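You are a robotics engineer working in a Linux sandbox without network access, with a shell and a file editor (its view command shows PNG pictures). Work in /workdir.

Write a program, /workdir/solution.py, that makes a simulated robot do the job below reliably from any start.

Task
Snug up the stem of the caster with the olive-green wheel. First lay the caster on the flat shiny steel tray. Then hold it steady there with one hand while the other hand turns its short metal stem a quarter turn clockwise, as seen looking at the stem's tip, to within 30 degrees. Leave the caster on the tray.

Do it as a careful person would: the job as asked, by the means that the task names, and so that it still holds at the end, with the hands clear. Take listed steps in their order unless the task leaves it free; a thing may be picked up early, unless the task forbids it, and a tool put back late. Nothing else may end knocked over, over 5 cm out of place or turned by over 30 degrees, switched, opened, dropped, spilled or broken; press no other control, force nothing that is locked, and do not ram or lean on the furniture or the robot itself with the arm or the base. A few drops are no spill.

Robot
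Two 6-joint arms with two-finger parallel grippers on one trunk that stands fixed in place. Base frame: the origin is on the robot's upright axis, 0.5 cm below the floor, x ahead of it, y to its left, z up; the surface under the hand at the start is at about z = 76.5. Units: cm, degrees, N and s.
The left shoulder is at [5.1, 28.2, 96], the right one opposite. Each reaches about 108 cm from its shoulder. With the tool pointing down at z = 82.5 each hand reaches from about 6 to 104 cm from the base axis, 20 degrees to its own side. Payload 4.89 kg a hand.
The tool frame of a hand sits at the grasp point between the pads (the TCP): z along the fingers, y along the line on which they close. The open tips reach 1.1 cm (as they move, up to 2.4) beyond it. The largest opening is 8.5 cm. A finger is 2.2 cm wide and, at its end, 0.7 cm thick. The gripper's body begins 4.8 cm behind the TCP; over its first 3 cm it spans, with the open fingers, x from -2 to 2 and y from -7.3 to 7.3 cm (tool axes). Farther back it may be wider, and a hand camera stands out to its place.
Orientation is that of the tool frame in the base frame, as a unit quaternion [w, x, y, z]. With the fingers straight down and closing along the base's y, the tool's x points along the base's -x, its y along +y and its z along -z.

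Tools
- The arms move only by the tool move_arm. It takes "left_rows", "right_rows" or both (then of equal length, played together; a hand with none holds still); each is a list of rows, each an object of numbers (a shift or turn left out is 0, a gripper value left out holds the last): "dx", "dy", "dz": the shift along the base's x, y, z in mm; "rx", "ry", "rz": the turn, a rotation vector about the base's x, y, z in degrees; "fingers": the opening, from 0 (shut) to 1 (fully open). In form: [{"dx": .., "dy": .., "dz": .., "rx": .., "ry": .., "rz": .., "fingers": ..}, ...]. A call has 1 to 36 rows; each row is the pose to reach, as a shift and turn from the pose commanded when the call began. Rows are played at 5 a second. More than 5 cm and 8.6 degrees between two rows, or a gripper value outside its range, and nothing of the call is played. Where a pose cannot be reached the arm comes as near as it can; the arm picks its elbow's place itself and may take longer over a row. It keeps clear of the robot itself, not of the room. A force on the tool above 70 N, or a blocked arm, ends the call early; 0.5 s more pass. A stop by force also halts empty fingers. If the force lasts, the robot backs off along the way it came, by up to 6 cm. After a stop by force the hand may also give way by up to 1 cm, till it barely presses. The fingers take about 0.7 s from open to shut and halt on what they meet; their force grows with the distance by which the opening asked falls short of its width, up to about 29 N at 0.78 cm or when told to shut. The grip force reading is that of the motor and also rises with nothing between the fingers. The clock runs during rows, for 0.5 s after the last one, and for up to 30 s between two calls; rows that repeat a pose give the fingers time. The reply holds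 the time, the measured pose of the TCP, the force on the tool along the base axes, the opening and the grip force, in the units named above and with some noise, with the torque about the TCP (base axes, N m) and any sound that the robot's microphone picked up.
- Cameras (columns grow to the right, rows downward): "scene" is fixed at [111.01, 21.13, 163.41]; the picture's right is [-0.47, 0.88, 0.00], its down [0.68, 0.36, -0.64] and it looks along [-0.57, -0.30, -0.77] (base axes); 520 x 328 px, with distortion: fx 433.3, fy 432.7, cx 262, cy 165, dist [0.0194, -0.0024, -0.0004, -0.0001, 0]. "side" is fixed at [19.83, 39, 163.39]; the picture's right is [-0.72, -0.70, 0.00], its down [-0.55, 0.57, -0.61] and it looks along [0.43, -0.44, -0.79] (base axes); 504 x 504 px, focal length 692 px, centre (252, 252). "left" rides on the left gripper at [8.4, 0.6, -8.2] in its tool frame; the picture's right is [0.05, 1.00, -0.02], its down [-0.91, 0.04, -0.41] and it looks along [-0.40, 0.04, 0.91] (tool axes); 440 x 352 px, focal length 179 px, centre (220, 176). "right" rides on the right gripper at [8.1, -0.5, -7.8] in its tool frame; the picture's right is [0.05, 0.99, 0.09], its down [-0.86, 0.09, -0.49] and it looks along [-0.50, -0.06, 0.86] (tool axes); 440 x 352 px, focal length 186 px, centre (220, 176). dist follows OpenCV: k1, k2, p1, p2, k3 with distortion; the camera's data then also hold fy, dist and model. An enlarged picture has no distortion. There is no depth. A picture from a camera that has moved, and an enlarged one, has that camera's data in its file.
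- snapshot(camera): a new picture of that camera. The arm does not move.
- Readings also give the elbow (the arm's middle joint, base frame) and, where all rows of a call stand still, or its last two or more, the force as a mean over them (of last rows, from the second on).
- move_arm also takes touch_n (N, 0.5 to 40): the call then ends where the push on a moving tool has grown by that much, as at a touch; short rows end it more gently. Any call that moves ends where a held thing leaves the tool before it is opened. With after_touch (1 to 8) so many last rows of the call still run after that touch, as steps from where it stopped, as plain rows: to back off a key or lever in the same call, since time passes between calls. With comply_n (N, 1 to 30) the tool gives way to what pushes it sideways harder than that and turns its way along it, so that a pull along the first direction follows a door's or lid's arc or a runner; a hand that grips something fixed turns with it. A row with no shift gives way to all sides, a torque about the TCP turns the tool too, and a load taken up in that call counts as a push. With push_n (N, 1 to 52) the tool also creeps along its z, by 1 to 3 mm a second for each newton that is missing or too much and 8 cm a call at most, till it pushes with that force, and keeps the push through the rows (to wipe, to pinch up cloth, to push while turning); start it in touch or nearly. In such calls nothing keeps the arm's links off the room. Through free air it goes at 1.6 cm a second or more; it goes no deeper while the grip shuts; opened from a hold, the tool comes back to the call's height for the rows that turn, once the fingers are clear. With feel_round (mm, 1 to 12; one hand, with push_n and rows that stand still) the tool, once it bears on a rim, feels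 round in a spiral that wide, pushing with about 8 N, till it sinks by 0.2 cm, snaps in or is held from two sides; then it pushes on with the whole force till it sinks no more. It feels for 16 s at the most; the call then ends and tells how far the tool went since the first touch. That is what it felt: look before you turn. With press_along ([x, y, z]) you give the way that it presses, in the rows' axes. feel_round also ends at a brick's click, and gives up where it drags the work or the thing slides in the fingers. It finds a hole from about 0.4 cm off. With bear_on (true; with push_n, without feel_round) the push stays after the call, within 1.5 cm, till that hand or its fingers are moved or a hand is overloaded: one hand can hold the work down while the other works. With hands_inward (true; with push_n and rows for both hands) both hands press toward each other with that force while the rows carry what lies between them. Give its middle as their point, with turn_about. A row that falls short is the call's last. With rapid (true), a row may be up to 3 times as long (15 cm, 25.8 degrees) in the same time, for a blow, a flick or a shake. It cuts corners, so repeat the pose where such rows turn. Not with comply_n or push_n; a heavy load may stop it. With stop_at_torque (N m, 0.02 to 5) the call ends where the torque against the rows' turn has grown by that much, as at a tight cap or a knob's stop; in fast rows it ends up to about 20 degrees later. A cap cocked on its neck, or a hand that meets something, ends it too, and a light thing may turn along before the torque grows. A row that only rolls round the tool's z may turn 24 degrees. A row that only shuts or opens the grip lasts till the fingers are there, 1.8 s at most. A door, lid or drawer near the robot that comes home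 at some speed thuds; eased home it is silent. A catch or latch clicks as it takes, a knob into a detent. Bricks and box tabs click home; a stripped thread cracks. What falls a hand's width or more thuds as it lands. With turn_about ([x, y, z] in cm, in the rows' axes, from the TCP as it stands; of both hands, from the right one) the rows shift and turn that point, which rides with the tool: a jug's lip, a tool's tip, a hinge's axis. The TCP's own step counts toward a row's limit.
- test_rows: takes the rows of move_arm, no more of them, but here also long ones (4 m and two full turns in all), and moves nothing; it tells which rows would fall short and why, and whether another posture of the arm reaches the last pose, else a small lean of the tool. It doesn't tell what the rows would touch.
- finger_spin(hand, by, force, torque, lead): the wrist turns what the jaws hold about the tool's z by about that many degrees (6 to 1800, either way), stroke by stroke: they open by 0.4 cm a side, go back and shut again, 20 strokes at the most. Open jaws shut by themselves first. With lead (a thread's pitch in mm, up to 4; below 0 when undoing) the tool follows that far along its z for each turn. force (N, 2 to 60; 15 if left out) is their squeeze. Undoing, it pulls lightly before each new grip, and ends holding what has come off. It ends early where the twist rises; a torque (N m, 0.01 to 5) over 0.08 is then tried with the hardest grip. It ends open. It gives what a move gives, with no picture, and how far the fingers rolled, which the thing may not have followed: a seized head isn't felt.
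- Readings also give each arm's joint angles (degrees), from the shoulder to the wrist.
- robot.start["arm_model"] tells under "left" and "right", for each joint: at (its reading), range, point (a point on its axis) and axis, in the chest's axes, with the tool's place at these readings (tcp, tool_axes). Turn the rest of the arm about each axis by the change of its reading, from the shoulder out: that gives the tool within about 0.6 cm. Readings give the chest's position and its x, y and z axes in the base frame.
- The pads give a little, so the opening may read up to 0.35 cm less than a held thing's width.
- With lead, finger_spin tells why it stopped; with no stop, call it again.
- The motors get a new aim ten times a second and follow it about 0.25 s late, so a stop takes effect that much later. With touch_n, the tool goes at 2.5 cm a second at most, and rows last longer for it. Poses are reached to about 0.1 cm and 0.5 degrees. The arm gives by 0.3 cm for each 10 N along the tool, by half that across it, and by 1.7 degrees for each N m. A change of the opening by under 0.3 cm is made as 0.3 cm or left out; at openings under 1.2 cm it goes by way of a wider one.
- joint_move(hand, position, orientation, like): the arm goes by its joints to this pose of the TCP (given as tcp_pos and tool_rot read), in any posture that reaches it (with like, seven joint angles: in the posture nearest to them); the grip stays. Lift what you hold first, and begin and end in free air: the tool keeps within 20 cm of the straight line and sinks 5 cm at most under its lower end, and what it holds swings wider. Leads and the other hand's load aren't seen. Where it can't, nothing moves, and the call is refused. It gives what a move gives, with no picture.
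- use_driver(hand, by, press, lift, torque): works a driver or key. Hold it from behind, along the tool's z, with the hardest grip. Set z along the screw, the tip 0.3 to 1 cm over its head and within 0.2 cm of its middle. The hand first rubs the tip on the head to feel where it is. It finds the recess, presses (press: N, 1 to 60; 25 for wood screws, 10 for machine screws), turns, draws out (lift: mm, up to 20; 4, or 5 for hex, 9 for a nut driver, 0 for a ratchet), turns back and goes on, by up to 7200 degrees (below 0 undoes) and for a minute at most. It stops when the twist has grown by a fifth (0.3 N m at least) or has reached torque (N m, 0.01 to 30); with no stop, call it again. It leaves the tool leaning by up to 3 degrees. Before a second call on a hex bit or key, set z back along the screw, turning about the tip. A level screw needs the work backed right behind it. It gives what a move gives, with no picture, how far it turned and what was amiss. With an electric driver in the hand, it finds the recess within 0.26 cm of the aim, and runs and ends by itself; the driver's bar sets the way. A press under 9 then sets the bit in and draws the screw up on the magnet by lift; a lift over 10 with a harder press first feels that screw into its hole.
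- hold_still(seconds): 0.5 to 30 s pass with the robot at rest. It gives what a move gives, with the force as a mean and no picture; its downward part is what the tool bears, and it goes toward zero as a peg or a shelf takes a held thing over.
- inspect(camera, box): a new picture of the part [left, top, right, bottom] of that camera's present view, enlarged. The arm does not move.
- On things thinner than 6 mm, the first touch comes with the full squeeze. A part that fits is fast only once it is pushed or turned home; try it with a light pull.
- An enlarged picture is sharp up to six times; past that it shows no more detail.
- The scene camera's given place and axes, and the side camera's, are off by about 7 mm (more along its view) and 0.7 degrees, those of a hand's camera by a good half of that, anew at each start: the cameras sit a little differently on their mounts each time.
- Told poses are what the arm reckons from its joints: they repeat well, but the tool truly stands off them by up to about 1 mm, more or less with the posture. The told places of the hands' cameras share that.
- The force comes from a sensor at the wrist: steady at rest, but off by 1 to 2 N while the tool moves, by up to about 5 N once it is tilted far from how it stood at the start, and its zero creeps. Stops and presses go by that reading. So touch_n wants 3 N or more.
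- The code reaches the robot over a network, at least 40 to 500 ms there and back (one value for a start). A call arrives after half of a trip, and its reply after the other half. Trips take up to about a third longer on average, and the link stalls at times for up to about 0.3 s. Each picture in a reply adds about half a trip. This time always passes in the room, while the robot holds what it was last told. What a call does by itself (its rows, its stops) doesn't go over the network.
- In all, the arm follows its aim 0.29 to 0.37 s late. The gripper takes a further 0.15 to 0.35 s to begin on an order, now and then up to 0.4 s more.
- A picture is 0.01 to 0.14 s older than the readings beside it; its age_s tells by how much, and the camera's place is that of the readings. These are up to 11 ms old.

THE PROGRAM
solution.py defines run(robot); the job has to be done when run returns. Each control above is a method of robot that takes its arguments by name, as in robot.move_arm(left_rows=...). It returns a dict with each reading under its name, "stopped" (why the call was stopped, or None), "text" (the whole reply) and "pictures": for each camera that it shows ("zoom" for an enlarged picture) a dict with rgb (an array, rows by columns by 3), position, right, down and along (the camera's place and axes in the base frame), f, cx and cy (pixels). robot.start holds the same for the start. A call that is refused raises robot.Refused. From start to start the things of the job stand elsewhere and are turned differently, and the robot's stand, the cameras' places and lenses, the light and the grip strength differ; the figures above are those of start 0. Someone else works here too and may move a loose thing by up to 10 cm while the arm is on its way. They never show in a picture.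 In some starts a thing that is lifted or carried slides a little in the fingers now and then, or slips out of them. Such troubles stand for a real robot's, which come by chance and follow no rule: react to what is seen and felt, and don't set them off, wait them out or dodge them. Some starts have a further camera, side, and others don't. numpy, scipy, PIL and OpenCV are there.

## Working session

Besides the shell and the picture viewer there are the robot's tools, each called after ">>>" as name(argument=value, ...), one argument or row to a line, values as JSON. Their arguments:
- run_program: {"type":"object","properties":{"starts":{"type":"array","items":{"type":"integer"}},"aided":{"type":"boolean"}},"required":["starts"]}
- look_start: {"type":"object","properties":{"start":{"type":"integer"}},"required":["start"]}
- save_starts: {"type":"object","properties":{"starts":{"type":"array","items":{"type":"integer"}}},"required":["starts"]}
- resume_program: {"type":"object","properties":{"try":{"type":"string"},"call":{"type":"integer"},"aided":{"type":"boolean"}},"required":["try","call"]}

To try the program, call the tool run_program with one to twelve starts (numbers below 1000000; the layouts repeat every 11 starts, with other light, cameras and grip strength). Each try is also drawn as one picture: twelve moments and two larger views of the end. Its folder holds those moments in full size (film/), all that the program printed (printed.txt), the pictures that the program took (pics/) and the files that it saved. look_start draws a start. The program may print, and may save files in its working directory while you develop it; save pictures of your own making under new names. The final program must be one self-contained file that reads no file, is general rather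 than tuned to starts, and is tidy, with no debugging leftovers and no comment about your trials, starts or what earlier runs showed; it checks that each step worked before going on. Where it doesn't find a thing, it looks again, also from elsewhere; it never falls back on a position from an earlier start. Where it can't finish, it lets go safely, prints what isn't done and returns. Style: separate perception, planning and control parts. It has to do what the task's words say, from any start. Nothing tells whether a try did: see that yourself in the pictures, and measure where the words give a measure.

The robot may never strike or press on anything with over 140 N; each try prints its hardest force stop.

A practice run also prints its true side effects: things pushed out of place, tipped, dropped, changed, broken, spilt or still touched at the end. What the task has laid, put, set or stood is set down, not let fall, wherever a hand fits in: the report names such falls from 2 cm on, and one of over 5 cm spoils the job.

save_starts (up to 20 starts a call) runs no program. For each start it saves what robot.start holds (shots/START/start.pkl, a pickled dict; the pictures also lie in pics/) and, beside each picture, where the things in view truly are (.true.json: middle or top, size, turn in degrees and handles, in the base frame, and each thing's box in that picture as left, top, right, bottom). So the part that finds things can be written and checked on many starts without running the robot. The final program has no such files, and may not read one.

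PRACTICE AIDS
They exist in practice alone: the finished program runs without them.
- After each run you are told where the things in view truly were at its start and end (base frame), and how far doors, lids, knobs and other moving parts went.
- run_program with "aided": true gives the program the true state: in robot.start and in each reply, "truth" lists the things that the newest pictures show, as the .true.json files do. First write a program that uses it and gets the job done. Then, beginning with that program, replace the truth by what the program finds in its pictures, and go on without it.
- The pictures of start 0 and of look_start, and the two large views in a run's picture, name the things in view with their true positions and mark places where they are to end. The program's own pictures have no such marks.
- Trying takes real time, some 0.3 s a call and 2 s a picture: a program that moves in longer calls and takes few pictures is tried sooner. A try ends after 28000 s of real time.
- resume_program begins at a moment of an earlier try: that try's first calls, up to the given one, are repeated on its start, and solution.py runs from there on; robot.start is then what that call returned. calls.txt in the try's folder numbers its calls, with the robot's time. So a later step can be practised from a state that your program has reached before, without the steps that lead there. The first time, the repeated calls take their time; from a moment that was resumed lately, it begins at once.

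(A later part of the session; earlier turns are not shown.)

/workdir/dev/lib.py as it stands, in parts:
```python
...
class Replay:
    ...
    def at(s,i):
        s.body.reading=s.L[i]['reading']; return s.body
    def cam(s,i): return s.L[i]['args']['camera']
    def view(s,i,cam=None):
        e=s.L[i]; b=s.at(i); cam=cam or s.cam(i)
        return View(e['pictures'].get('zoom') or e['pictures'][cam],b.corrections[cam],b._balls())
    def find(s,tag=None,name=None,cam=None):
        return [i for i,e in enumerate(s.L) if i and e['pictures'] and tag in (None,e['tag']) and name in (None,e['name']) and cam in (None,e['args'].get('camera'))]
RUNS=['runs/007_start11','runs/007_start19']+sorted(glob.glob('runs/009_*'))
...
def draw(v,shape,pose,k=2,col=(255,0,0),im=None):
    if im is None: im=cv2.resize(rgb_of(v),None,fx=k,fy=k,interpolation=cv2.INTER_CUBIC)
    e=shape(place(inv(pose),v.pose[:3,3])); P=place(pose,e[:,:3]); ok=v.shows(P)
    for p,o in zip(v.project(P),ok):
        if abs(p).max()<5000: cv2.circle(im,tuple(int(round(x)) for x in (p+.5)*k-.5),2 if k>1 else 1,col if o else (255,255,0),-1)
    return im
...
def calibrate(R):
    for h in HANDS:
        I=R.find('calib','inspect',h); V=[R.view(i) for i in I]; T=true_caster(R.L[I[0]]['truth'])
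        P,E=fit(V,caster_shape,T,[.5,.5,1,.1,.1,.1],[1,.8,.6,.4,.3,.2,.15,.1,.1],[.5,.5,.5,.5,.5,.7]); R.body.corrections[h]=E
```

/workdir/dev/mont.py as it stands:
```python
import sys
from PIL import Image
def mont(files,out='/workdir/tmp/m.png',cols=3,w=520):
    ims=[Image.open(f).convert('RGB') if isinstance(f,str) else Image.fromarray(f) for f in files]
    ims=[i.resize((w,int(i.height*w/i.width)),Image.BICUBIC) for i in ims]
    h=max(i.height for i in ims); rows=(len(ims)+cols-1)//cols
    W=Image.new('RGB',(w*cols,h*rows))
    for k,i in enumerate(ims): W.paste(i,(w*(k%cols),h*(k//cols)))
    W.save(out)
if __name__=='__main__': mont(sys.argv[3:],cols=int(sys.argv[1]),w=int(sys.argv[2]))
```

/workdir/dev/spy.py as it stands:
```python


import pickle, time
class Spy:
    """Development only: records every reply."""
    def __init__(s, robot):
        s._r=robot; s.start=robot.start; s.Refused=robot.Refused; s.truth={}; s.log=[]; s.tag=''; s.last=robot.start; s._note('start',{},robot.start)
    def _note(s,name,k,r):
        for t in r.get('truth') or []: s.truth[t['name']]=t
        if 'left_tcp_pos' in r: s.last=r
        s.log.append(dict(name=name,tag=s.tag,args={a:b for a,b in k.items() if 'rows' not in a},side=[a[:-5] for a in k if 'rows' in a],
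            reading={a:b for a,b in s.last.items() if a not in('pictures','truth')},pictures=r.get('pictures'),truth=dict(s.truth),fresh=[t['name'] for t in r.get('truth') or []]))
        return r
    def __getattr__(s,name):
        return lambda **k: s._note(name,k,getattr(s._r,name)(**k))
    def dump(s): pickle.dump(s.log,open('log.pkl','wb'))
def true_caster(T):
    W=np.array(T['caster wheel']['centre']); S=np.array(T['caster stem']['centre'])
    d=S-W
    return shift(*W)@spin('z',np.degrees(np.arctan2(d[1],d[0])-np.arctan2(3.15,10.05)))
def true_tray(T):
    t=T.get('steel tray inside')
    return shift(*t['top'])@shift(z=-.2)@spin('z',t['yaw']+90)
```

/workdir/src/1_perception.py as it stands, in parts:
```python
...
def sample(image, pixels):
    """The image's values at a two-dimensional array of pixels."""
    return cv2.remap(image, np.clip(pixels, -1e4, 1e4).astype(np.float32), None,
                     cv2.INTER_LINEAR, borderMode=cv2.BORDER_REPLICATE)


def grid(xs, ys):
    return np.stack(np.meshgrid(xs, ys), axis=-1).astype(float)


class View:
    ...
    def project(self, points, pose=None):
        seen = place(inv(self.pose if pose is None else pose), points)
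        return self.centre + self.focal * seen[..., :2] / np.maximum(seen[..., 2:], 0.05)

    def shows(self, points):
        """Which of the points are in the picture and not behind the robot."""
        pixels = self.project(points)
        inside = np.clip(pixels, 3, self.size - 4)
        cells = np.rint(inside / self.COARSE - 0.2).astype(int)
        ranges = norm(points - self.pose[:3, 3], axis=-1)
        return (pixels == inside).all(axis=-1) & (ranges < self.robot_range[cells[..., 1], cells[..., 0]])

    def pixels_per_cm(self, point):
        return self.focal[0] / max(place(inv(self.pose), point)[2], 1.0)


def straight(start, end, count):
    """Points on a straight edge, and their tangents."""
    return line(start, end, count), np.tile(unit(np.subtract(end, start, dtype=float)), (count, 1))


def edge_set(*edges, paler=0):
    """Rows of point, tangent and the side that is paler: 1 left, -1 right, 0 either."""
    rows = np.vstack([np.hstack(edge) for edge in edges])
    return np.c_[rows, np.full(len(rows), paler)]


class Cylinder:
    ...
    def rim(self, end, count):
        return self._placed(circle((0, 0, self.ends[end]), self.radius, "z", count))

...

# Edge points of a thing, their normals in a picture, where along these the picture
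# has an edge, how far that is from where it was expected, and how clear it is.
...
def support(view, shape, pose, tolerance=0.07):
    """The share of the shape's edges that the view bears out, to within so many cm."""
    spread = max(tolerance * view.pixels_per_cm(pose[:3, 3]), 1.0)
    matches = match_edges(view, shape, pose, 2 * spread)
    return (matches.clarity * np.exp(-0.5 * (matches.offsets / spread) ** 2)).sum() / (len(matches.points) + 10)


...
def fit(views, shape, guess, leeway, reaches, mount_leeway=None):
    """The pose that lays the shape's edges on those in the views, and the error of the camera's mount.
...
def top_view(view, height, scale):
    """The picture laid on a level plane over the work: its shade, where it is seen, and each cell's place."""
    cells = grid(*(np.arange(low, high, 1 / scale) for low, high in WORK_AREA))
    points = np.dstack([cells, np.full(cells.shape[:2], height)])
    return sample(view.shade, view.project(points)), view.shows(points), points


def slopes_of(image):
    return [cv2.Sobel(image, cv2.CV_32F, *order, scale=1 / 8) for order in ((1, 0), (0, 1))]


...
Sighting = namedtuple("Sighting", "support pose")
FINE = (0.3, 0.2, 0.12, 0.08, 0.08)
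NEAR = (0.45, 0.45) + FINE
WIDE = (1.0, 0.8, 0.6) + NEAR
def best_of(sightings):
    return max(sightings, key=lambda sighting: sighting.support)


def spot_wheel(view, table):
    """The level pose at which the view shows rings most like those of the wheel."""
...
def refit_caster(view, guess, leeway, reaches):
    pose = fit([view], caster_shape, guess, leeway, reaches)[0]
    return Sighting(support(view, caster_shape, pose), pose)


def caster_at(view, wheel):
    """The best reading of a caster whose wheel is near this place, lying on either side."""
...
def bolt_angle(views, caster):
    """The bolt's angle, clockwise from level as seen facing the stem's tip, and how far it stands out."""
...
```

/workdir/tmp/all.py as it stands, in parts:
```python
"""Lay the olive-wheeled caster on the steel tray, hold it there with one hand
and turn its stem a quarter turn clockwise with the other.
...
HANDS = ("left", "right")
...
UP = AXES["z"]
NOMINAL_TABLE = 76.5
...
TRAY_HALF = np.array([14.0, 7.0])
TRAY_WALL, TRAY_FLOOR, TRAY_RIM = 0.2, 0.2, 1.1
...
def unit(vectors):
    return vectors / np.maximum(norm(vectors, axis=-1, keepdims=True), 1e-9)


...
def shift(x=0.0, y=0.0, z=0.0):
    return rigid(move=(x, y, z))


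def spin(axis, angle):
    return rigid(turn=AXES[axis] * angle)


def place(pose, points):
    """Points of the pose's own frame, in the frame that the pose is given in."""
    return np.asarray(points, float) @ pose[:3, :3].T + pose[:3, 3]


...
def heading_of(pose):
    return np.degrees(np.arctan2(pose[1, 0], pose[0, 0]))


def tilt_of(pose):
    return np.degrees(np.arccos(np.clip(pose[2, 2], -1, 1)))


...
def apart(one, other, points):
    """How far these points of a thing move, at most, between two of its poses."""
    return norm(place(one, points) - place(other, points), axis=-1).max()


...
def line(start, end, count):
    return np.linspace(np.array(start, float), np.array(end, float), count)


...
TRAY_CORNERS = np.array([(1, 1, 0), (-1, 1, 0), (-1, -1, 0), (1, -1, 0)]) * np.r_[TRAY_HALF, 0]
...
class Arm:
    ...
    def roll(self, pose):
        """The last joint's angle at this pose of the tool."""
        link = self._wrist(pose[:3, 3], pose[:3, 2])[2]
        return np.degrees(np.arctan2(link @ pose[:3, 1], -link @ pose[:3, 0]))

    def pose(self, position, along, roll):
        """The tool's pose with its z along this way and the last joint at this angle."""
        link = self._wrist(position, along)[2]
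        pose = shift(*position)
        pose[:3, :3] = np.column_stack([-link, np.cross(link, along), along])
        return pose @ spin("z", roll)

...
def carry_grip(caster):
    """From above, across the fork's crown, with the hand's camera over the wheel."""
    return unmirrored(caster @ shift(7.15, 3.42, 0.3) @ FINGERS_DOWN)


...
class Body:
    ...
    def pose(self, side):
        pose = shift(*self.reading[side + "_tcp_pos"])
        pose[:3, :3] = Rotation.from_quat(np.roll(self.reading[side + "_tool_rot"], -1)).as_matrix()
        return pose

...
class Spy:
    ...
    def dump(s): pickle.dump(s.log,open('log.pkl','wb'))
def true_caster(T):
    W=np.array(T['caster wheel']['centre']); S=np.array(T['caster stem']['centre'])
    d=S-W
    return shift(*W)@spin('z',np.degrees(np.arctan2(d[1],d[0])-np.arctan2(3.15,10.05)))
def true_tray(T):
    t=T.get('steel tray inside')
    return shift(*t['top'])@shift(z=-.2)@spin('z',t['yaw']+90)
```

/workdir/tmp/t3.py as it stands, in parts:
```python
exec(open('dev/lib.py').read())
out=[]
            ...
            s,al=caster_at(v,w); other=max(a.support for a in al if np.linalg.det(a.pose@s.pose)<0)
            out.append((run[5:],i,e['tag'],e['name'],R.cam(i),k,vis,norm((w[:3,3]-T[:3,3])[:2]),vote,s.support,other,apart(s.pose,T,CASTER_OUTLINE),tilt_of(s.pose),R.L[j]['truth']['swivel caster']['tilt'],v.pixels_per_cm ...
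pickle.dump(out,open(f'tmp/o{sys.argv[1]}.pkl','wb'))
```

```bash
cd /workdir && cat >> src/1_perception.py <<'E'


def tray_shape(eye):
    """The top of each wall, and its foot on the side that faces the eye."""
    edges = []
    for one, two in zip(TRAY_CORNERS, np.roll(TRAY_CORNERS, -1, axis=0)):
        out = unit(one + two)
        inward = -TRAY_WALL * out
        foot = 0 * UP if (eye - one) @ out > 0 else inward + TRAY_FLOOR * UP
        ends = line(one, two, 30)[[1, -2]]
        edges += [straight(*ends + step, int(norm(two - one))) for step in (TRAY_RIM * UP, TRAY_RIM * UP + inward, foot)]
    return edge_set(*edges)


def spot_tray(view, table):
    """The pose at which the view best shows a smooth, grey oblong of the tray's size."""
    scale = 2
    shade, seen, points = top_view(view, table + TRAY_RIM / 2, 2 * scale)
    shade = cv2.GaussianBlur(shade, (0, 0), 1.0)[::2, ::2]
    seen, points = seen[::2, ::2], points[::2, ::2]
    along_x, along_y = (slope * seen[..., None] for slope in slopes_of(shade))
    grain = np.hypot(along_x.mean(axis=-1), along_y.mean(axis=-1))
    typical = np.median(grain[seen]) + 0.002 if seen.any() else 1.0
    smooth = (seen & (np.ptp(shade, axis=-1) < 0.6) & (shade.max(axis=-1) > 4.0)) * typical / (grain + typical)
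    length, width = np.rint(TRAY_HALF * scale).astype(int)
    offsets = grid(*[np.arange(-length - 6, length + 7)] * 2)

    def mean_over(image, patch):
        return cv2.filter2D(image.astype(np.float32), -1, patch / patch.sum(), borderType=cv2.BORDER_CONSTANT)

    sightings = []
    for heading in range(0, 180, 3):
        axes = spin("z", heading)[:2, :2]
        local = offsets @ axes
        within = np.abs(local) < (length - 3, width - 3)
        walls = []
        for k, half in enumerate((length, width)):
            step = norm(along_x * axes[0, k] + along_y * axes[1, k], axis=-1)
            askew = norm(along_x * axes[1, k] - along_y * axes[0, k], axis=-1)
            edge = ndimage.maximum_filter(step / (step + 3 * askew + 2 * typical), 3)
            walls += [mean_over(edge, within[..., 1 - k] & (np.abs(local[..., k] - at) < 0.6)) for at in (-half, half)]
        scores = mean_over(smooth, within.all(axis=-1)) * (np.mean(walls, axis=0) + np.min(walls, axis=0)) / 2
        x, y, _ = points.reshape(-1, 3)[np.argmax(scores)]
        sightings.append(Sighting(scores.max(), shift(x, y, table) @ spin("z", heading)))
    return best_of(sightings)
E
cat > tmp/t4.py <<'E'
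exec(open('dev/lib.py').read())
out=[]
def terr(P,T): return min(apart(P@spin('z',a),T,TRAY_CORNERS) for a in (0,180))
for run in RUNS[int(sys.argv[1])::2]:
    R=Replay(run); calibrate(R); table=true_tray(R.L[-1]['truth'])[2,3]
    for i in R.find('survey')+R.find('park')+R.find('tray'):
        e=R.L[i]; v=R.view(i); T=true_tray(e['truth']); t0=time.time()
        vis=v.shows(place(T,tray_shape(UP)[:,:3])).mean()
        s=spot_tray(v,table); t1=time.time()
        P=fit([v],tray_shape,s.pose,(0,0,3,1,1,.2 if R.cam(i) in HANDS else 2),WIDE)[0]
        out.append((run[5:],i,e['tag'],e['name'],R.cam(i),vis,s.support,terr(s.pose,T),support(v,tray_shape,P),terr(P,T),v.pixels_per_cm(T[:3,3]),t1-t0))
pickle.dump(out,open(f'tmp/o{sys.argv[1]}.pkl','wb'))
E
cat > tmp/s4.py <<'E'
import pickle,numpy as np
O=pickle.load(open('tmp/o0.pkl','rb'))+pickle.load(open('tmp/o1.pkl','rb'))
f=lambda o:' '.join(str(round(float(x),2)) if isinstance(x,(float,np.floating)) else str(x) for x in o)
q=lambda x:np.round(np.percentile(x,[0,5,50,95,100]),2)
F=[o for o in O if o[7]>6]; print('false',len(F),'vote',q([o[6] for o in F]),'sup',q([o[8] for o in F]))
for o in sorted(F,key=lambda o:-o[6])[:6]: print('  ',f(o))
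for key in sorted({(o[2],o[3],o[4] in('left','right')) for o in O}):
    X=[o for o in O if (o[2],o[3],o[4] in('left','right'))==key and o[5]>.9]
    if X: print(key,len(X),'miss',sum(o[7]>6 for o in X),'vote',q([o[6] for o in X])[:3],'sup',q([o[8] for o in X])[:3],'err0',q([o[7] for o in X])[2:],'err',q([o[9] for o in X])[2:])
for run in sorted({o[0] for o in O}):
    print(f(max([o for o in O if o[0]==run and o[2]!='tray'],key=lambda o:o[6])))
E
export OMP_NUM_THREADS=1 OPENBLAS_NUM_THREADS=1; time (python3 tmp/t4.py 0 & python3 tmp/t4.py 1; wait);python3 tmp/s4.py
```

```text
false 42 vote [0.25 0.25 0.27 0.34 0.42] sup [0.23 0.31 0.44 0.53 0.56]
   009_start4 8 survey snapshot left 0.74 0.42 69.73 0.46 70.7 3.03 0.79
   009_start9 19 park snapshot left 0.51 0.36 70.17 0.4 70.18 3.55 0.78
   009_start18 10 survey snapshot right 0.74 0.34 15.73 0.52 16.58 3.39 0.79
   009_start18 12 survey snapshot right 0.79 0.34 15.73 0.54 16.74 3.58 0.77
   009_start6 14 survey snapshot right 0.68 0.31 17.2 0.52 18.16 3.5 0.84
   009_start18 4 survey snapshot left 0.73 0.31 43.84 0.56 44.19 3.03 0.83
('park', 'snapshot', False) 20 miss 0 vote [0.33 0.48 0.55] sup [0.58 0.58 0.66] err0 [1.66 2.56 3.46] err [1.33 2.5  3.17]
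('park', 'snapshot', True) 10 miss 0 vote [0.47 0.48 0.55] sup [0.59 0.62 0.74] err0 [0.91 1.15 1.16] err [0.46 0.74 0.75]
('survey', 'snapshot', True) 10 miss 0 vote [0.47 0.49 0.57] sup [0.62 0.63 0.7 ] err0 [0.71 1.13 1.13] err [0.42 0.6  0.63]
('tray', 'inspect', True) 22 miss 0 vote [0.51 0.55 0.62] sup [0.54 0.56 0.71] err0 [0.65 1.12 1.13] err [0.41 0.52 0.71]
('tray', 'snapshot', True) 22 miss 0 vote [0.5  0.52 0.61] sup [0.64 0.65 0.75] err0 [0.69 1.12 1.13] err [0.39 0.51 0.89]
007_start11 17 park snapshot scene 1.0 0.57 2.08 0.66 1.65 4.57 1.05
007_start19 20 park snapshot side 1.0 0.6 0.72 0.74 1.66 4.44 1.07
009_start10 12 survey snapshot right 0.89 0.56 0.77 0.77 0.45 4.02 0.99
009_start12 4 survey snapshot left 1.0 0.66 0.79 0.64 0.56 3.5 1.01
009_start14 20 park snapshot side 1.0 0.72 1.11 0.71 1.32 6.23 0.98
009_start16 20 park snapshot side 1.0 0.56 1.78 0.72 1.43 5.5 0.97
009_start18 18 park snapshot right 1.0 0.58 1.08 0.78 0.67 2.92 0.83
009_start2 8 survey snapshot left 1.0 0.59 0.57 0.83 0.46 3.32 0.84
009_start4 20 park snapshot side 1.0 0.6 1.65 0.73 0.54 4.24 0.83
009_start6 18 park snapshot right 1.0 0.63 0.77 0.82 0.39 3.23 0.8
009_start9 17 park snapshot scene 1.0 0.55 1.69 0.58 1.12 4.7 0.79
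real	1m19.710s
user	2m25.128s
sys	0m1.091s
```

```bash
cd /workdir && cat > tmp/t5.py <<'E'
exec(open('dev/lib.py').read())
ims=[]
for run in RUNS:
    R=Replay(run); calibrate(R)
    for i in R.find('tray','inspect'):
        v=R.view(i); T=true_tray(R.L[i]['truth'])
        P=fit([v],tray_shape,T@shift(.4,.3)@spin('z',1),(0,0,3,1,1,.2),WIDE)[0]; D=inv(T)@P
        print(run[9:],D[:3,3],round(heading_of(D),1),round(support(v,tray_shape,P),2),end=' | ')
        if run[9:] in('start9','start6'): ims.append(draw(v,tray_shape,P))
    print()
mont(ims,cols=2,w=800)
E
python3 tmp/t5.py
```

```text
start11 [ 0.1   0.04 -0.04] 0.3 0.68 | start11 [ 0.18 -0.13  0.04] 0.9 0.7 | 
start19 [-0.02  0.13 -0.16] 0.6 0.62 | start19 [-0.09  0.   -0.06] -0.4 0.77 | 
start10 [ 0.16  0.25 -0.08] 0.1 0.59 | start10 [-0.05  0.18  0.15] 0.2 0.77 | 
start12 [-0.01  0.1  -0.08] 0.3 0.59 | start12 [-0.   -0.03 -0.02] 0.3 0.76 | 
start14 [ 0.25  0.1  -0.03] -0.2 0.71 | start14 [ 0.32 -0.27 -0.  ] -0.1 0.78 | 
start16 [0.26 0.11 0.08] -0.3 0.72 | start16 [0.16 0.25 0.18] 0.3 0.74 | 
start18 [ 0.5  -0.25  0.25] 0.4 0.82 | start18 [ 0.31 -0.12 -0.09] 0.5 0.79 | 
start2 [0.08 0.32 0.16] -0.0 0.7 | start2 [-0.04  0.18 -0.42] 0.1 0.75 | 
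start4 [0.6  0.24 0.2 ] -0.3 0.78 | start4 [0.24 0.21 0.11] -0.4 0.73 | 
start6 [ 0.46 -0.05  0.2 ] -0.2 0.63 | start6 [0.33 0.11 0.23] -0.3 0.71 | 
start9 [0.01 0.26 0.13] -0.3 0.64 | start9 [-0.04  0.25 -0.06] 0.2 0.63 | 
```

View /workdir/tmp/m.png

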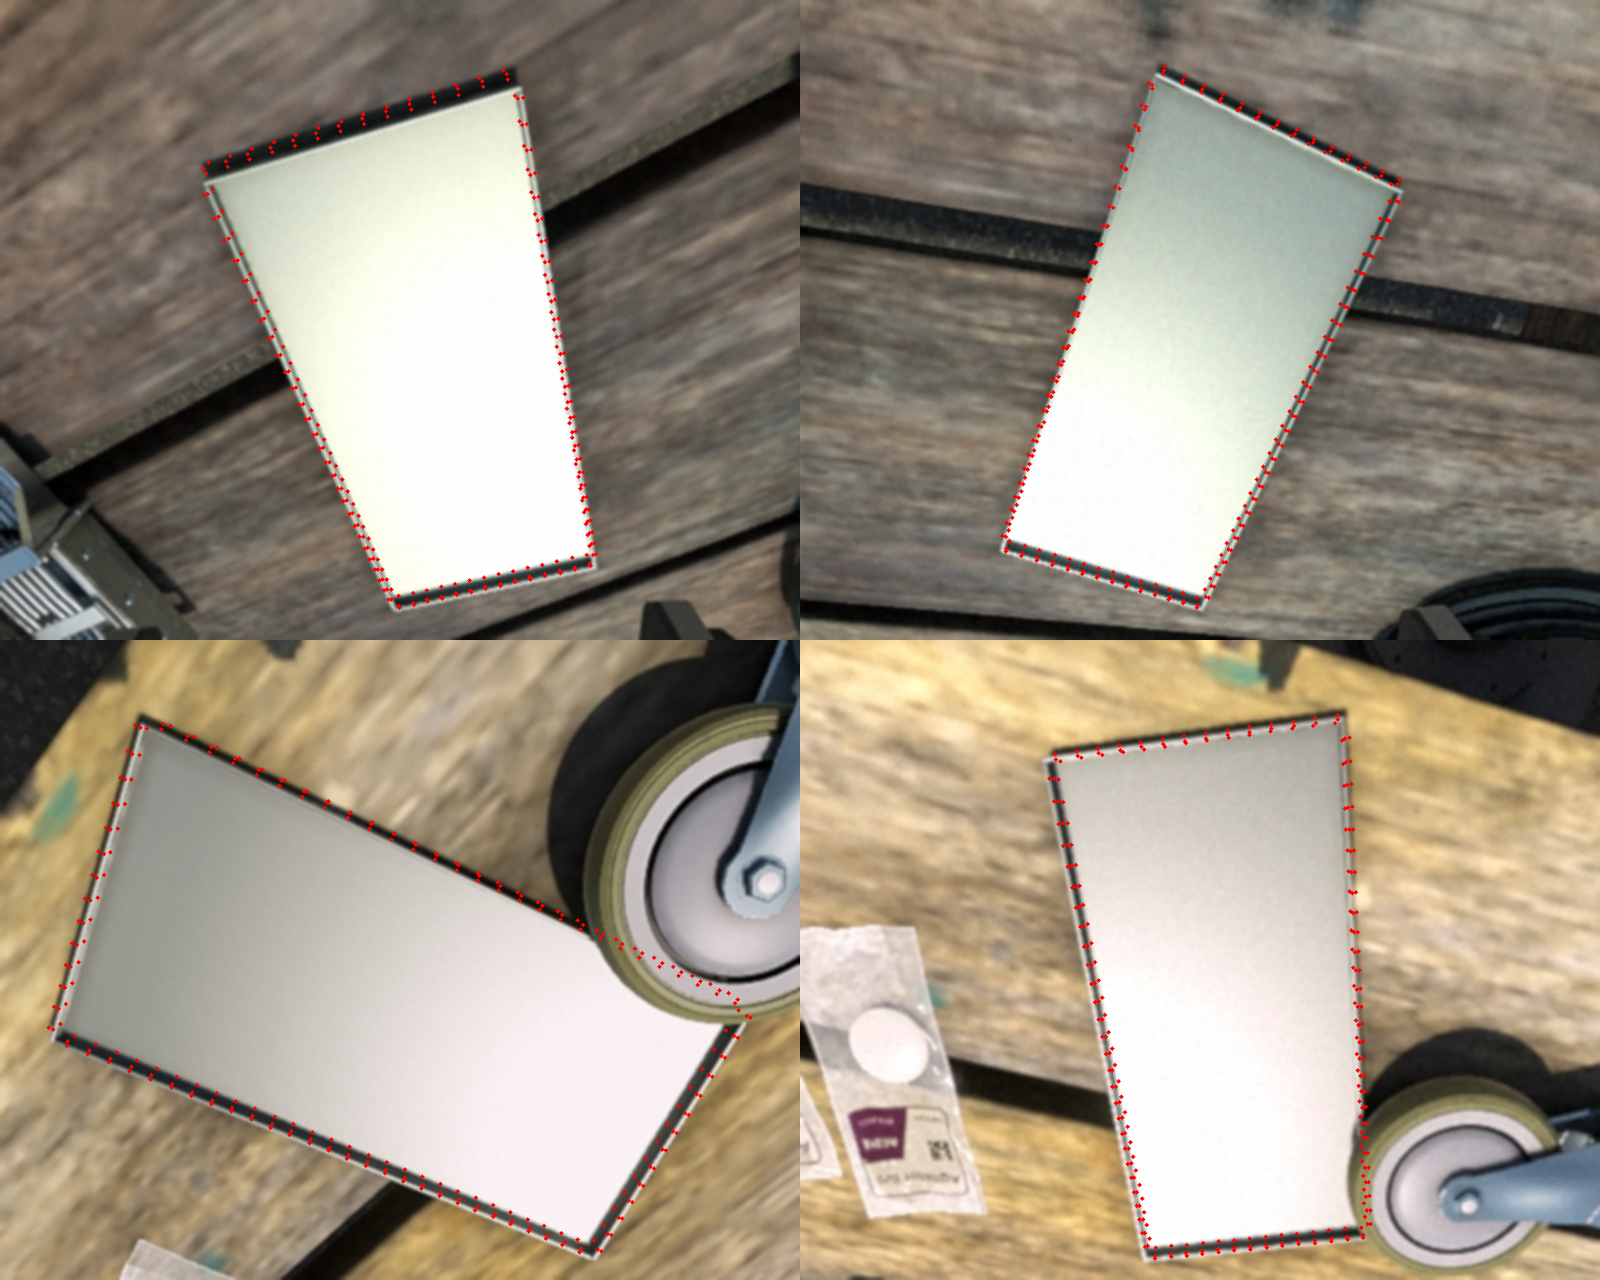

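```bash
cd /workdir && python3 - <<'E'
s=open('src/1_perception.py').read()
a=s.index('def tray_shape'); b=s.index('def spot_tray')
s=s[:a]+'''def tray_shape(eye):
    """Each wall shows the eye one face, which is dark against the rim and the floor."""
    edges = []
    for one, two in zip(TRAY_CORNERS, np.roll(TRAY_CORNERS, -1, axis=0)):
        out, count, ends, foot = unit(one + two), int(1.5 * norm(two - one)), line(one, two, 30)[[1, -2]], 0.0
        if (eye - one) @ out < 0:
            ends, foot = ends[::-1] - TRAY_WALL * out, TRAY_FLOOR
        edges += [edge_set(straight(*ends + TRAY_RIM * UP, count), paler=1),
                  edge_set(straight(*ends + foot * UP, count), paler=-1)]
    return np.vstack(edges)


'''+s[b:]
open('src/1_perception.py','w').write(s)
E
python3 tmp/t5.py
```

```text
start11 [ 0.23 -0.45  0.34] 0.2 0.76 | start11 [ 0.3  -0.28  0.32] 0.1 0.66 | 
start19 [-0.01  0.31 -0.15] -0.1 0.62 | start19 [-0.09  0.36 -0.05] -0.4 0.6 | 
start10 [ 0.15 -0.05 -0.08] 0.6 0.57 | start10 [-0.17  0.18  0.38] 0.3 0.64 | 
start12 [-0.02 -0.11 -0.09] 0.3 0.62 | start12 [-0.02 -0.01 -0.07] 0.3 0.61 | 
start14 [ 0.37 -0.35  0.33] -0.3 0.69 | start14 [ 0.4  -0.26  0.22] -0.1 0.65 | 
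start16 [0.43 0.14 0.55] 0.0 0.65 | start16 [0.32 0.26 0.37] 0.3 0.66 | 
start18 [-0.08 -0.01 -0.24] 0.4 0.68 | start18 [ 0.34 -0.12 -0.07] 0.6 0.77 | 
start2 [-0.28  0.33  0.31] 0.0 0.65 | start2 [-0.27  0.06 -0.07] -0.0 0.63 | 
start4 [ 0.5   0.13 -0.  ] -0.2 0.73 | start4 [0.27 0.19 0.37] -0.2 0.68 | 
start6 [ 0.54 -0.24  0.48] -0.5 0.65 | start6 [0.51 0.18 0.44] -0.3 0.64 | 
start9 [-0.14  0.27  0.34] -0.2 0.57 | start9 [-0.39  0.24  0.52] -0.2 0.63 | 
```

```bash
cd /workdir && cat > tmp/t6.py <<'E'
exec(open('dev/lib.py').read())
S=[]
for run in RUNS:
    R=Replay(run); calibrate(R); tr=R.L[-1]['truth']; print(tr.get('steel tray',{}).get('size'),tr['steel tray inside'].get('size'),end=' ')
    for i in R.find('tray','inspect'): S.append((R.view(i),true_tray(R.L[i]['truth'])))
print(); print(tr['steel tray'],tr['steel tray inside'])
for inside in (0,1):
  for top in (0,1):
    res=[]
    for d in np.arange(-.3,.7,.1):
        row=[]
        for z in (np.arange(.8,1.7,.1) if top else np.arange(-.3,.6,.1)):
            def sh(eye):
                E=[np.empty((0,7))]
                for one,two in zip(TRAY_CORNERS,np.roll(TRAY_CORNERS,-1,axis=0)):
                    out=unit(one+two); ends=line(one,two,30)[[1,-2]]+d*out
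                    if ((eye-one)@out<0)==inside: E.append(edge_set(straight(*(ends[::-1] if inside else ends)+z*UP,12),paler=1 if top else -1))
                return np.vstack(E)
            res.append((round(float(np.mean([support(v,sh,T) for v,T in S])),3),round(float(d),1),round(float(z),1)))
    print('inside',inside,'top',top,sorted(res)[-5:])
E
python3 tmp/t6.py
```

```text
[14.0, 28.0, 1.1] [13.6, 27.6] [14.0, 28.0, 1.1] [13.6, 27.6] [14.0, 28.0, 1.1] [13.6, 27.6] [14.0, 28.0, 1.1] [13.6, 27.6] [14.0, 28.0, 1.1] [13.6, 27.6] [14.0, 28.0, 1.1] [13.6, 27.6] [14.0, 28.0, 1.1] [13.6, 27.6] [14.0, 28.0, 1.1] [13.6, 27.6] [14.0, 28.0, 1.1] [13.6, 27.6] [14.0, 28.0, 1.1] [13.6, 27.6] [14.0, 28.0, 1.1] [13.6, 27.6] 
{'name': 'steel tray', 'centre': [44.4, -18.8, 76.6], 'size': [14.0, 28.0, 1.1], 'yaw': -69.0, 'tilt': 0, 'foot_top_z': [76.0, 77.1]} {'name': 'steel tray inside', 'top': [44.4, -18.8, 76.2], 'size': [13.6, 27.6], 'yaw': -69.0}
inside 0 top 0 [(0.164, 0.4, 0.3), (0.166, 0.3, -0.1), (0.167, 0.3, 0.0), (0.168, 0.3, -0.3), (0.169, 0.3, -0.2)]
inside 0 top 1 [(0.235, -0.1, 0.9), (0.236, 0.0, 1.3), (0.237, 0.0, 1.0), (0.25, 0.0, 1.2), (0.252, 0.0, 1.1)]
inside 1 top 0 [(0.369, -0.3, 0.0), (0.369, -0.2, -0.2), (0.371, -0.1, -0.2), (0.373, -0.1, -0.3), (0.381, -0.2, -0.1)]
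inside 1 top 1 [(0.519, -0.3, 1.2), (0.52, -0.1, 0.8), (0.521, -0.2, 1.1), (0.536, -0.2, 0.9), (0.561, -0.2, 1.0)]
```

```bash
cd /workdir && cat > tmp/t6.py <<'E'
exec(open('dev/lib.py').read())
S={}
for run in RUNS:
    R=Replay(run); calibrate(R)
    for tag,name in (('tray','inspect'),('tray','snapshot'),('laid','snapshot'),('watch','inspect')):
        for i in R.find(tag,name):
            v,T=R.view(i),true_tray(R.L[i]['truth'])
            if R.cam(i) in HANDS and v.shows(place(T,tray_shape(UP)[:,:3])).mean()>.7 and 'steel tray inside' in R.L[i]['fresh']: S.setdefault((tag,name),[]).append((v,T))
def mk(both):
    def sh(eye):
        E=[]
        for one,two in zip(TRAY_CORNERS,np.roll(TRAY_CORNERS,-1,axis=0)):
            out=unit(one+two); ends=line(one,two,30)[[1,-2]]+1.1*UP; n=int(1.5*norm(two-one)); ins=(eye-one)@out<0
            if both or not ins: E.append(edge_set(straight(*ends+.03*out,n),paler=1))
            if both or ins: E.append(edge_set(straight(*ends-.23*out,n),paler=-1))
        return np.vstack(E)
    return sh
rng=np.random.default_rng(0); q=lambda x:np.round(np.percentile(x,[0,10,50,90,100]),2)
for key in S:
  for both in (0,1):
    sh=mk(both); e1=[];e5=[];su=[];fs=[]
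    for v,T in S[key]:
        g=T@shift(*rng.normal(0,.4,2))@spin('z',rng.normal(0,1))
        X=[fit([v],sh,g@shift(*d),(0,0,3,1,1,.1),WIDE)[0] for d in ((0,0),(.5,.5),(-.5,.5),(.5,-.5),(-.5,-.5))]
        b=max(X,key=lambda P:support(v,sh,P)); e1.append(apart(X[0],T,TRAY_CORNERS)); e5.append(apart(b,T,TRAY_CORNERS)); su.append(support(v,sh,b))
        fs.append(support(v,sh,fit([v],sh,T@shift(3,3)@spin('z',12),(0,0,3,1,1,.1),WIDE)[0]))
    print(key,len(e1),both,q(e1)[2:],q(e5)[2:],q(su)[:3],q(fs)[2:])
E
python3 tmp/t6.py
```

```text
('tray', 'inspect') 22 0 [0.25 0.59 0.79] [0.16 0.3  0.6 ] [0.62 0.68 0.86] [0.08 0.1  0.11]
('tray', 'inspect') 22 1 [0.19 0.29 0.99] [0.19 0.27 0.36] [0.69 0.73 0.77] [0.08 0.1  0.11]
('tray', 'snapshot') 22 0 [0.22 1.02 1.54] [0.2  0.94 1.18] [0.26 0.34 0.6 ] [0.11 0.14 0.15]
('tray', 'snapshot') 22 1 [0.17 0.79 0.91] [0.16 0.25 0.72] [0.46 0.52 0.66] [0.12 0.14 0.15]
('laid', 'snapshot') 14 0 [0.14 0.6  1.1 ] [0.13 0.28 0.74] [0.54 0.55 0.75] [0.15 0.21 0.23]
('laid', 'snapshot') 14 1 [0.15 0.26 0.3 ] [0.15 0.26 0.3 ] [0.63 0.65 0.8 ] [0.16 0.19 0.21]
('watch', 'inspect') 3 0 [0.33 0.93 1.07] [0.26 0.31 0.32] [0.67 0.68 0.71] [0.12 0.16 0.17]
('watch', 'inspect') 3 1 [0.32 1.3  1.55] [0.23 0.3  0.32] [0.48 0.5  0.59] [0.12 0.14 0.15]
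```

```bash
cd /workdir && python3 - <<'E'
s=open('src/1_perception.py').read()
a=s.index('def tray_shape'); b=s.index('def spot_tray')
s=s[:a]+s[b:]
s=s.replace('''# Edge points of a thing''','''def tray_shape(eye):
    """The two sides of the bright top of the rim."""
    edges = []
    for one, two in zip(TRAY_CORNERS, np.roll(TRAY_CORNERS, -1, axis=0)):
        ends, count = line(one, two, 30)[[1, -2]] + TRAY_RIM * UP, int(1.5 * norm(two - one))
        edges += [edge_set(straight(*ends + out * unit(one + two), count), paler=np.sign(out))
                  for out in (0.03, -0.03 - TRAY_WALL)]
    return np.vstack(edges)


# Edge points of a thing''')
s+='''

def relief(views):
    """Points on the surfaces in the first view: for each patch, the height at which all views agree."""
    first, eye = views[0], views[0].pose[:3, 3]
    rays = first.rays(grid(*map(np.arange, first.size)))
    falls = rays / np.maximum(-rays[..., 2:], 0.05)
    heights = NOMINAL_TABLE + np.arange(-6, 24, 0.5)

    def mean(image):
        return cv2.GaussianBlur(image, (0, 0), 2.2)

    def spread(one, two):
        return mean(one * two) - mean(one) * mean(two)

    own = first.shade.mean(axis=-1) - 5
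    own_spread, agreement = spread(own, own), []
    for height in heights:
        points = eye + falls * (eye[2] - height)
        likeness = []
        for view in views[1:]:
            other = sample(view.shade, view.project(points)).mean(axis=-1) - 5
            likeness.append(view.shows(points) * 2 * spread(own, other) / (own_spread + spread(other, other) + 2e-4))
        agreement.append(np.min(likeness, axis=0))
    agreement = np.array(agreement)
    best = heights[agreement.argmax(axis=0)]
    rival = np.where(np.abs(heights[:, None, None] - best) > 3, agreement, 0).max(axis=0)
    points = eye + falls * (eye[2] - best[..., None])
    sure = (1 - agreement.max(axis=0) < np.minimum(0.2, 0.5 * (1 - rival))) & first.shows(points)
    sure &= (best > heights[0]) & (best < heights[-1]) & (ndimage.morphological_gradient(best, 3) <= 1.0)
    patches, _ = ndimage.label(sure)
    return points[sure & (np.bincount(patches.ravel())[patches] > 30)]
'''
open('src/1_perception.py','w').write(s)
E
cat > tmp/t7.py <<'E'
exec(open('dev/lib.py').read())
ims=[]
for run in RUNS:
    R=Replay(run); calibrate(R); t0=time.time(); tr=R.L[20]['truth']; T=true_tray(tr); table=T[2,3]
    P=np.vstack([relief([R.view(i) for i in R.find('survey',cam=h)]) for h in HANDS])
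    print(run,len(P),round(np.median(P[:,2])-table,2),round(time.time()-t0,1))
    k=3; H=np.full((110*k,150*k),-9.); ij=np.rint((P[:,:2]-(15,-75))*k).astype(int); ok=((ij>=0)&(ij<H.shape)).all(1)
    np.maximum.at(H,tuple(ij[ok].T),P[ok,2]-table); H=ndimage.maximum_filter(H,2)
    im=cv2.applyColorMap(np.clip((H+1)*14,0,255).astype(np.uint8),cv2.COLORMAP_JET)[...,::-1].copy(); im[H<-8]=0
    for n,t in R.L[-1]['truth'].items():
        t=tr.get(n,t)
        if 'size' in t and 'centre' in t and (t['size'][2]>3 or 'tray' in n):
            c=place(shift(*t['centre'])@spin('z',t['yaw']),np.array([(1,1,0),(-1,1,0),(-1,-1,0),(1,-1,0)])*t['size']/2)
            cv2.polylines(im,[np.rint((c[:,:2]-(15,-75))*k).astype(np.int32)[:,::-1].copy()],True,(255,255,255),1)
    ims.append(im)
mont(ims,cols=4,w=450)
E
python3 tmp/t7.py
```

```text
runs/007_start11 132789 0.2 5.1
runs/007_start19 129044 0.3 4.8
runs/009_start10 120879 0.2 4.7
runs/009_start12 116511 0.0 4.8
runs/009_start14 124042 0.3 4.3
runs/009_start16 132962 0.1 4.2
runs/009_start18 116176 -0.2 4.4
runs/009_start2 120076 -0.2 5.2
runs/009_start4 128707 -0.1 4.7
runs/009_start6 113057 0.0 5.8
runs/009_start9 112332 0.0 5.7
```

View /workdir/tmp/m.png

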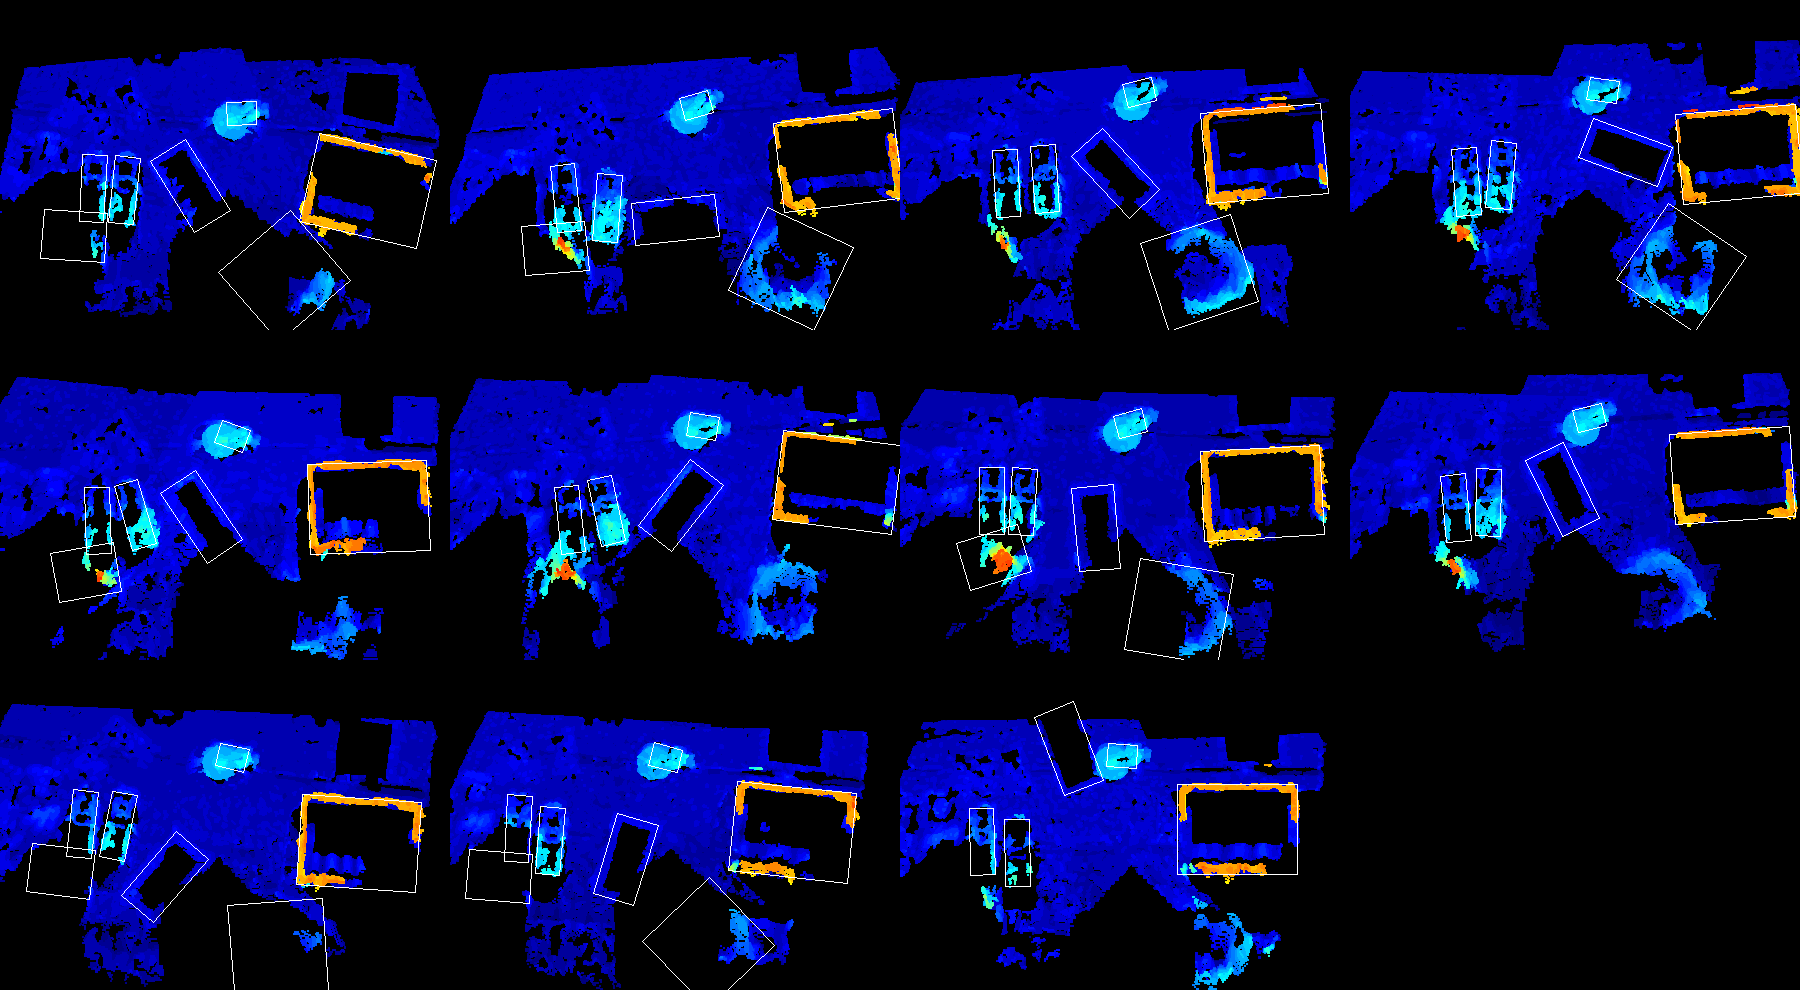

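```bash
cd /workdir && cat > tmp/t8.py <<'E'
exec(open('dev/lib.py').read())
for run in RUNS[int(sys.argv[1])::2]:
    R=Replay(run); calibrate(R); o=run[9:]+' wheel:'
    w=[e['truth'].get('caster wheel',{}).get('now',0) for e in R.L]
    for i in range(1,len(w)):
        if abs(w[i]-w[i-1])>3: o+=f" {R.L[i]['tag']}{i}:{w[i]-w[i-1]:.0f}"
    o+='\n  calib'
    for h in HANDS:
        I=R.find('calib','inspect',h); V=[R.view(i) for i in I]; P=fit(V,caster_shape,true_caster(R.L[I[0]]['truth']),(1,1,1,.2,.2,.2),FINE)[0]
        o+=' %s'%np.array(bolt_angle(V,P))
    for tag in ('hover','laid','end'):
        i=R.find(tag,'inspect')[-1]; v=R.view(i); tr=R.L[i]['truth']; P=caster_at(v,spot_wheel(v,true_tray(tr)[2,3]).pose)[0].pose
        o+=' %s %.0f %s'%(tag,-tr['caster stem']['now'],np.array(bolt_angle([v],P)))
    o+='\n  stem'
    C=true_caster(R.L[R.find('hold')[0]]['truth'])
    for i in R.find('stem','inspect'):
        v=R.view(i); tr=R.L[i]['truth']; T=true_caster(tr)
        s=best_of(refit_caster(v,C@shift(3+dx,1.4)@spin('z',a)@shift(-3,-1.4),(1.5,1.5,2,.3,.3,.15),FINE) for a in (-4,-2,0,2,4) for dx in (-.3,0,.3))
        o+=' | %.2f %s %.0f %s'%(s.support,place(inv(T)@s.pose,(11.5,3.19,0))-(11.5,3.15,0),-tr['caster stem']['now'],np.array(bolt_angle([v],s.pose)))
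    o+='\n  held'
    for i in R.find('held'):
        v=R.view(i); tr=R.L[i]['truth']; tool=R.at(i).pose(R.cam(i)); held=inv(carry_grip(np.eye(4)))
        s=best_of(refit_caster(v,tool@shift(z=d)@spin('y',-p)@held,(3,4,2,.3,.3,.4),NEAR) for p in range(0,25,4) for d in (0,.5,1,1.5))
        o+=' | %.2f tilt %.0f/%d dW %.1f'%(s.support,tilt_of(s.pose),tr['swivel caster']['tilt'],norm(s.pose[:3,3]-tr['caster wheel']['centre']))
    print(o,flush=True)
E
export OMP_NUM_THREADS=1 OPENBLAS_NUM_THREADS=1; time (python3 tmp/t8.py 0 & python3 tmp/t8.py 1; wait) | sed 's/  */ /g'
```

```text
start19 wheel:
 calib [0. 0.2 0.57] [0. 0.21 0.57] hover -0 [0. 0.25 0.63] laid 2 [2. 0.13 0.57] end 90 [-90. 0.04 0.5 ]
 stem | 0.65 [-0.1 -0.05 -0.09] 2 [3. 0.26 0.55] | 0.61 [-0.11 -0.04 -0.08] 25 [25. 0.16 0.52] | 0.68 [-0.08 -0.05 -0.06] 90 [-90. 0.23 0.48]
 held | 0.82 tilt 1/0 dW 0.1 | 0.82 tilt 1/1 dW 0.0 | 0.84 tilt 8/8 dW 0.1
start11 wheel: held57:7 held58:7 held59:7 hold82:-4
 calib [-1. 0.2 0.57] [-1. 0.2 0.58] hover -0 [-2. 0.24 0.6 ] laid 0 [5. 0.13 0.54] end 91 [-90. 0.14 0.45]
 stem | 0.66 [-0.07 -0.02 -0.01] 0 [1. 0.26 0.52] | 0.64 [-0.02 0.06 -0.03] 34 [35. 0.23 0.48] | 0.68 [-0.03 0.04 -0.04] 91 [-88. 0.25 0.48]
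 held | 0.76 tilt 0/0 dW 0.0 | 0.77 tilt 2/2 dW 0.1 | 0.80 tilt 3/2 dW 0.1
start12 wheel: hover48:-8 held62:5 hold85:4
 calib [-1. 0.15 0.5 ] [-1. 0.22 0.58] hover -0 [0. 0.2 0.6] laid 21 [24. 0.1 0.52] end 91 [-90. 0.05 0.32]
 stem | 0.67 [-0.07 -0.05 0.04] 21 [22. 0.25 0.56] | 0.69 [-0.12 -0.01 0.03] 91 [-90. 0.15 0.44]
 held | 0.77 tilt 0/0 dW 0.1 | 0.46 tilt 15/5 dW 0.1 | 0.35 tilt 2/12 dW 2.8
start10 wheel: held57:7 held58:6 held59:7
 calib [-1. 0.2 0.58] [-1. 0.21 0.57] hover -0 [0. 0.2 0.61] laid 0 [2. 0.19 0.62] end 91 [-89. 0.12 0.58]
 stem | 0.62 [-0.15 0.02 0.05] 0 [1. 0.27 0.55] | 0.64 [-0.14 0.03 0.1 ] 36 [38. 0.2 0.48] | 0.66 [-0.12 -0.02 0.09] 91 [-88. 0.26 0.5 ]
 held | 0.76 tilt 0/0 dW 0.1 | 0.74 tilt 3/3 dW 0.2 | 0.79 tilt 5/5 dW 0.1
start16 wheel: watch64:5 hold80:-4
 calib [0. 0.2 0.56] [0. 0.21 0.59] hover -0 [-3. 0.18 0.58] laid 68 [67. 0.26 0.52] end 90 [87. 0.18 0.49]
 stem | 0.57 [ 0.07 -0.07 0.08] 68 [70. 0.2 0.49] | 0.54 [0.03 0.02 0.06] 90 [-89. 0.19 0.46]
 held | 0.69 tilt 1/0 dW 0.1 | 0.42 tilt 20/3 dW 1.2 | 0.22 tilt 3/60 dW 11.8
start14 wheel: hover48:-10 held61:8 held62:7 held63:7
 calib [0. 0.25 0.65] [-2. 0.23 0.62] hover -2 [-3. 0.24 0.66] laid -2 [-3. 0.16 0.59] end 91 [-90. 0.19 0.51]
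 stem | 0.71 [-0.02 0.05 -0.05] -2 [-2. 0.24 0.51] | 0.71 [-0.04 0.05 -0.01] 44 [43. 0.31 0.56] | 0.71 [-0.08 0.08 -0.05] 91 [-88. 0.27 0.49]
 held | 0.75 tilt 0/0 dW 0.1 | 0.74 tilt 2/2 dW 0.1 | 0.81 tilt 1/1 dW 0.1
start2 wheel:
 calib [1. 0.2 0.63] [0. 0.21 0.59] hover -0 [0. 0.21 0.65] laid -0 [0. 0.11 0.59] end 90 [-90. 0.14 0.44]
 stem | 0.68 [-0.02 -0.02 0.01] -0 [-1. 0.26 0.56] | 0.71 [-0.06 -0.02 0.04] 44 [45. 0.27 0.57] | 0.72 [-0.09 -0. 0.01] 90 [-89. 0.23 0.51]
 held | 0.82 tilt 0/0 dW 0.1 | 0.79 tilt 11/11 dW 0.1 | 0.84 tilt 11/11 dW 0.0
start18 wheel: hover48:-17
 calib [0. 0.19 0.59] [0. 0.21 0.6 ] hover -5 [-4. 0.17 0.65] laid -5 [-2. 0.12 0.57] end 91 [-89. 0.29 0.57]
 stem | 0.69 [-0.13 -0.04 -0.04] -5 [-6. 0.22 0.5 ] | 0.67 [-0.16 0.06 -0.07] 43 [42. 0.25 0.49] | 0.70 [-0.17 0.04 -0.07] 91 [-90. 0.24 0.46]
 held | 0.75 tilt 4/5 dW 0.1 | 0.78 tilt 4/5 dW 0.1 | 0.75 tilt 4/5 dW 0.1
start6 wheel: watch64:-5
 calib [0. 0.2 0.61] [-1. 0.22 0.61] hover -0 [-1. 0.17 0.62] laid 3 [0. 0.16 0.56] end 91 [-90. 0.23 0.52]
 stem | 0.65 [-0.08 -0.05 -0.1 ] 3 [3. 0.28 0.52] | 0.64 [-0.05 -0.09 -0.09] 47 [47. 0.25 0.46] | 0.67 [ 0.02 -0.05 -0.06] 91 [-88. 0.19 0.39]
 held | 0.75 tilt 0/0 dW 0.0 | 0.77 tilt 1/2 dW 0.0 | 0.82 tilt 13/13 dW 0.0
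start4 wheel:
 calib [0. 0.2 0.58] [0. 0.18 0.53] hover -0 [8. 0.12 0.5 ] laid 0 [3. 0. 0.] end 90 [89. 0.22 0.48]
 stem | 0.75 [-0.1 0.14 -0.13] 0 [1. 0.25 0.6 ] | 0.73 [-0.11 0.14 -0.11] 45 [46. 0.19 0.53] | 0.77 [-0.08 0.05 -0.11] 90 [-90. 0.17 0.52]
 held | 0.76 tilt 0/0 dW 0.1 | 0.76 tilt 2/2 dW 0.1 | 0.20 tilt 4/0 dW 4.4
start9 wheel: hover48:8
 calib [0. 0.2 0.59] [-1. 0.21 0.55] hover 0 [0. 0.32 0.64] laid 1 [0. 0.26 0.66] end 91 [-90. 0.09 0.5 ]
 stem | 0.67 [-0.02 0.02 -0.11] 1 [1. 0.34 0.6 ] | 0.69 [-0.03 0.02 -0.12] 46 [47. 0.26 0.51] | 0.72 [ 0.03 0.04 -0.1 ] 91 [-89. 0.23 0.54]
 held | 0.80 tilt 5/5 dW 0.1 | 0.80 tilt 5/5 dW 0.1 | 0.81 tilt 5/5 dW 0.0
real	0m31.286s
user	0m54.688s
sys	0m1.263s
```

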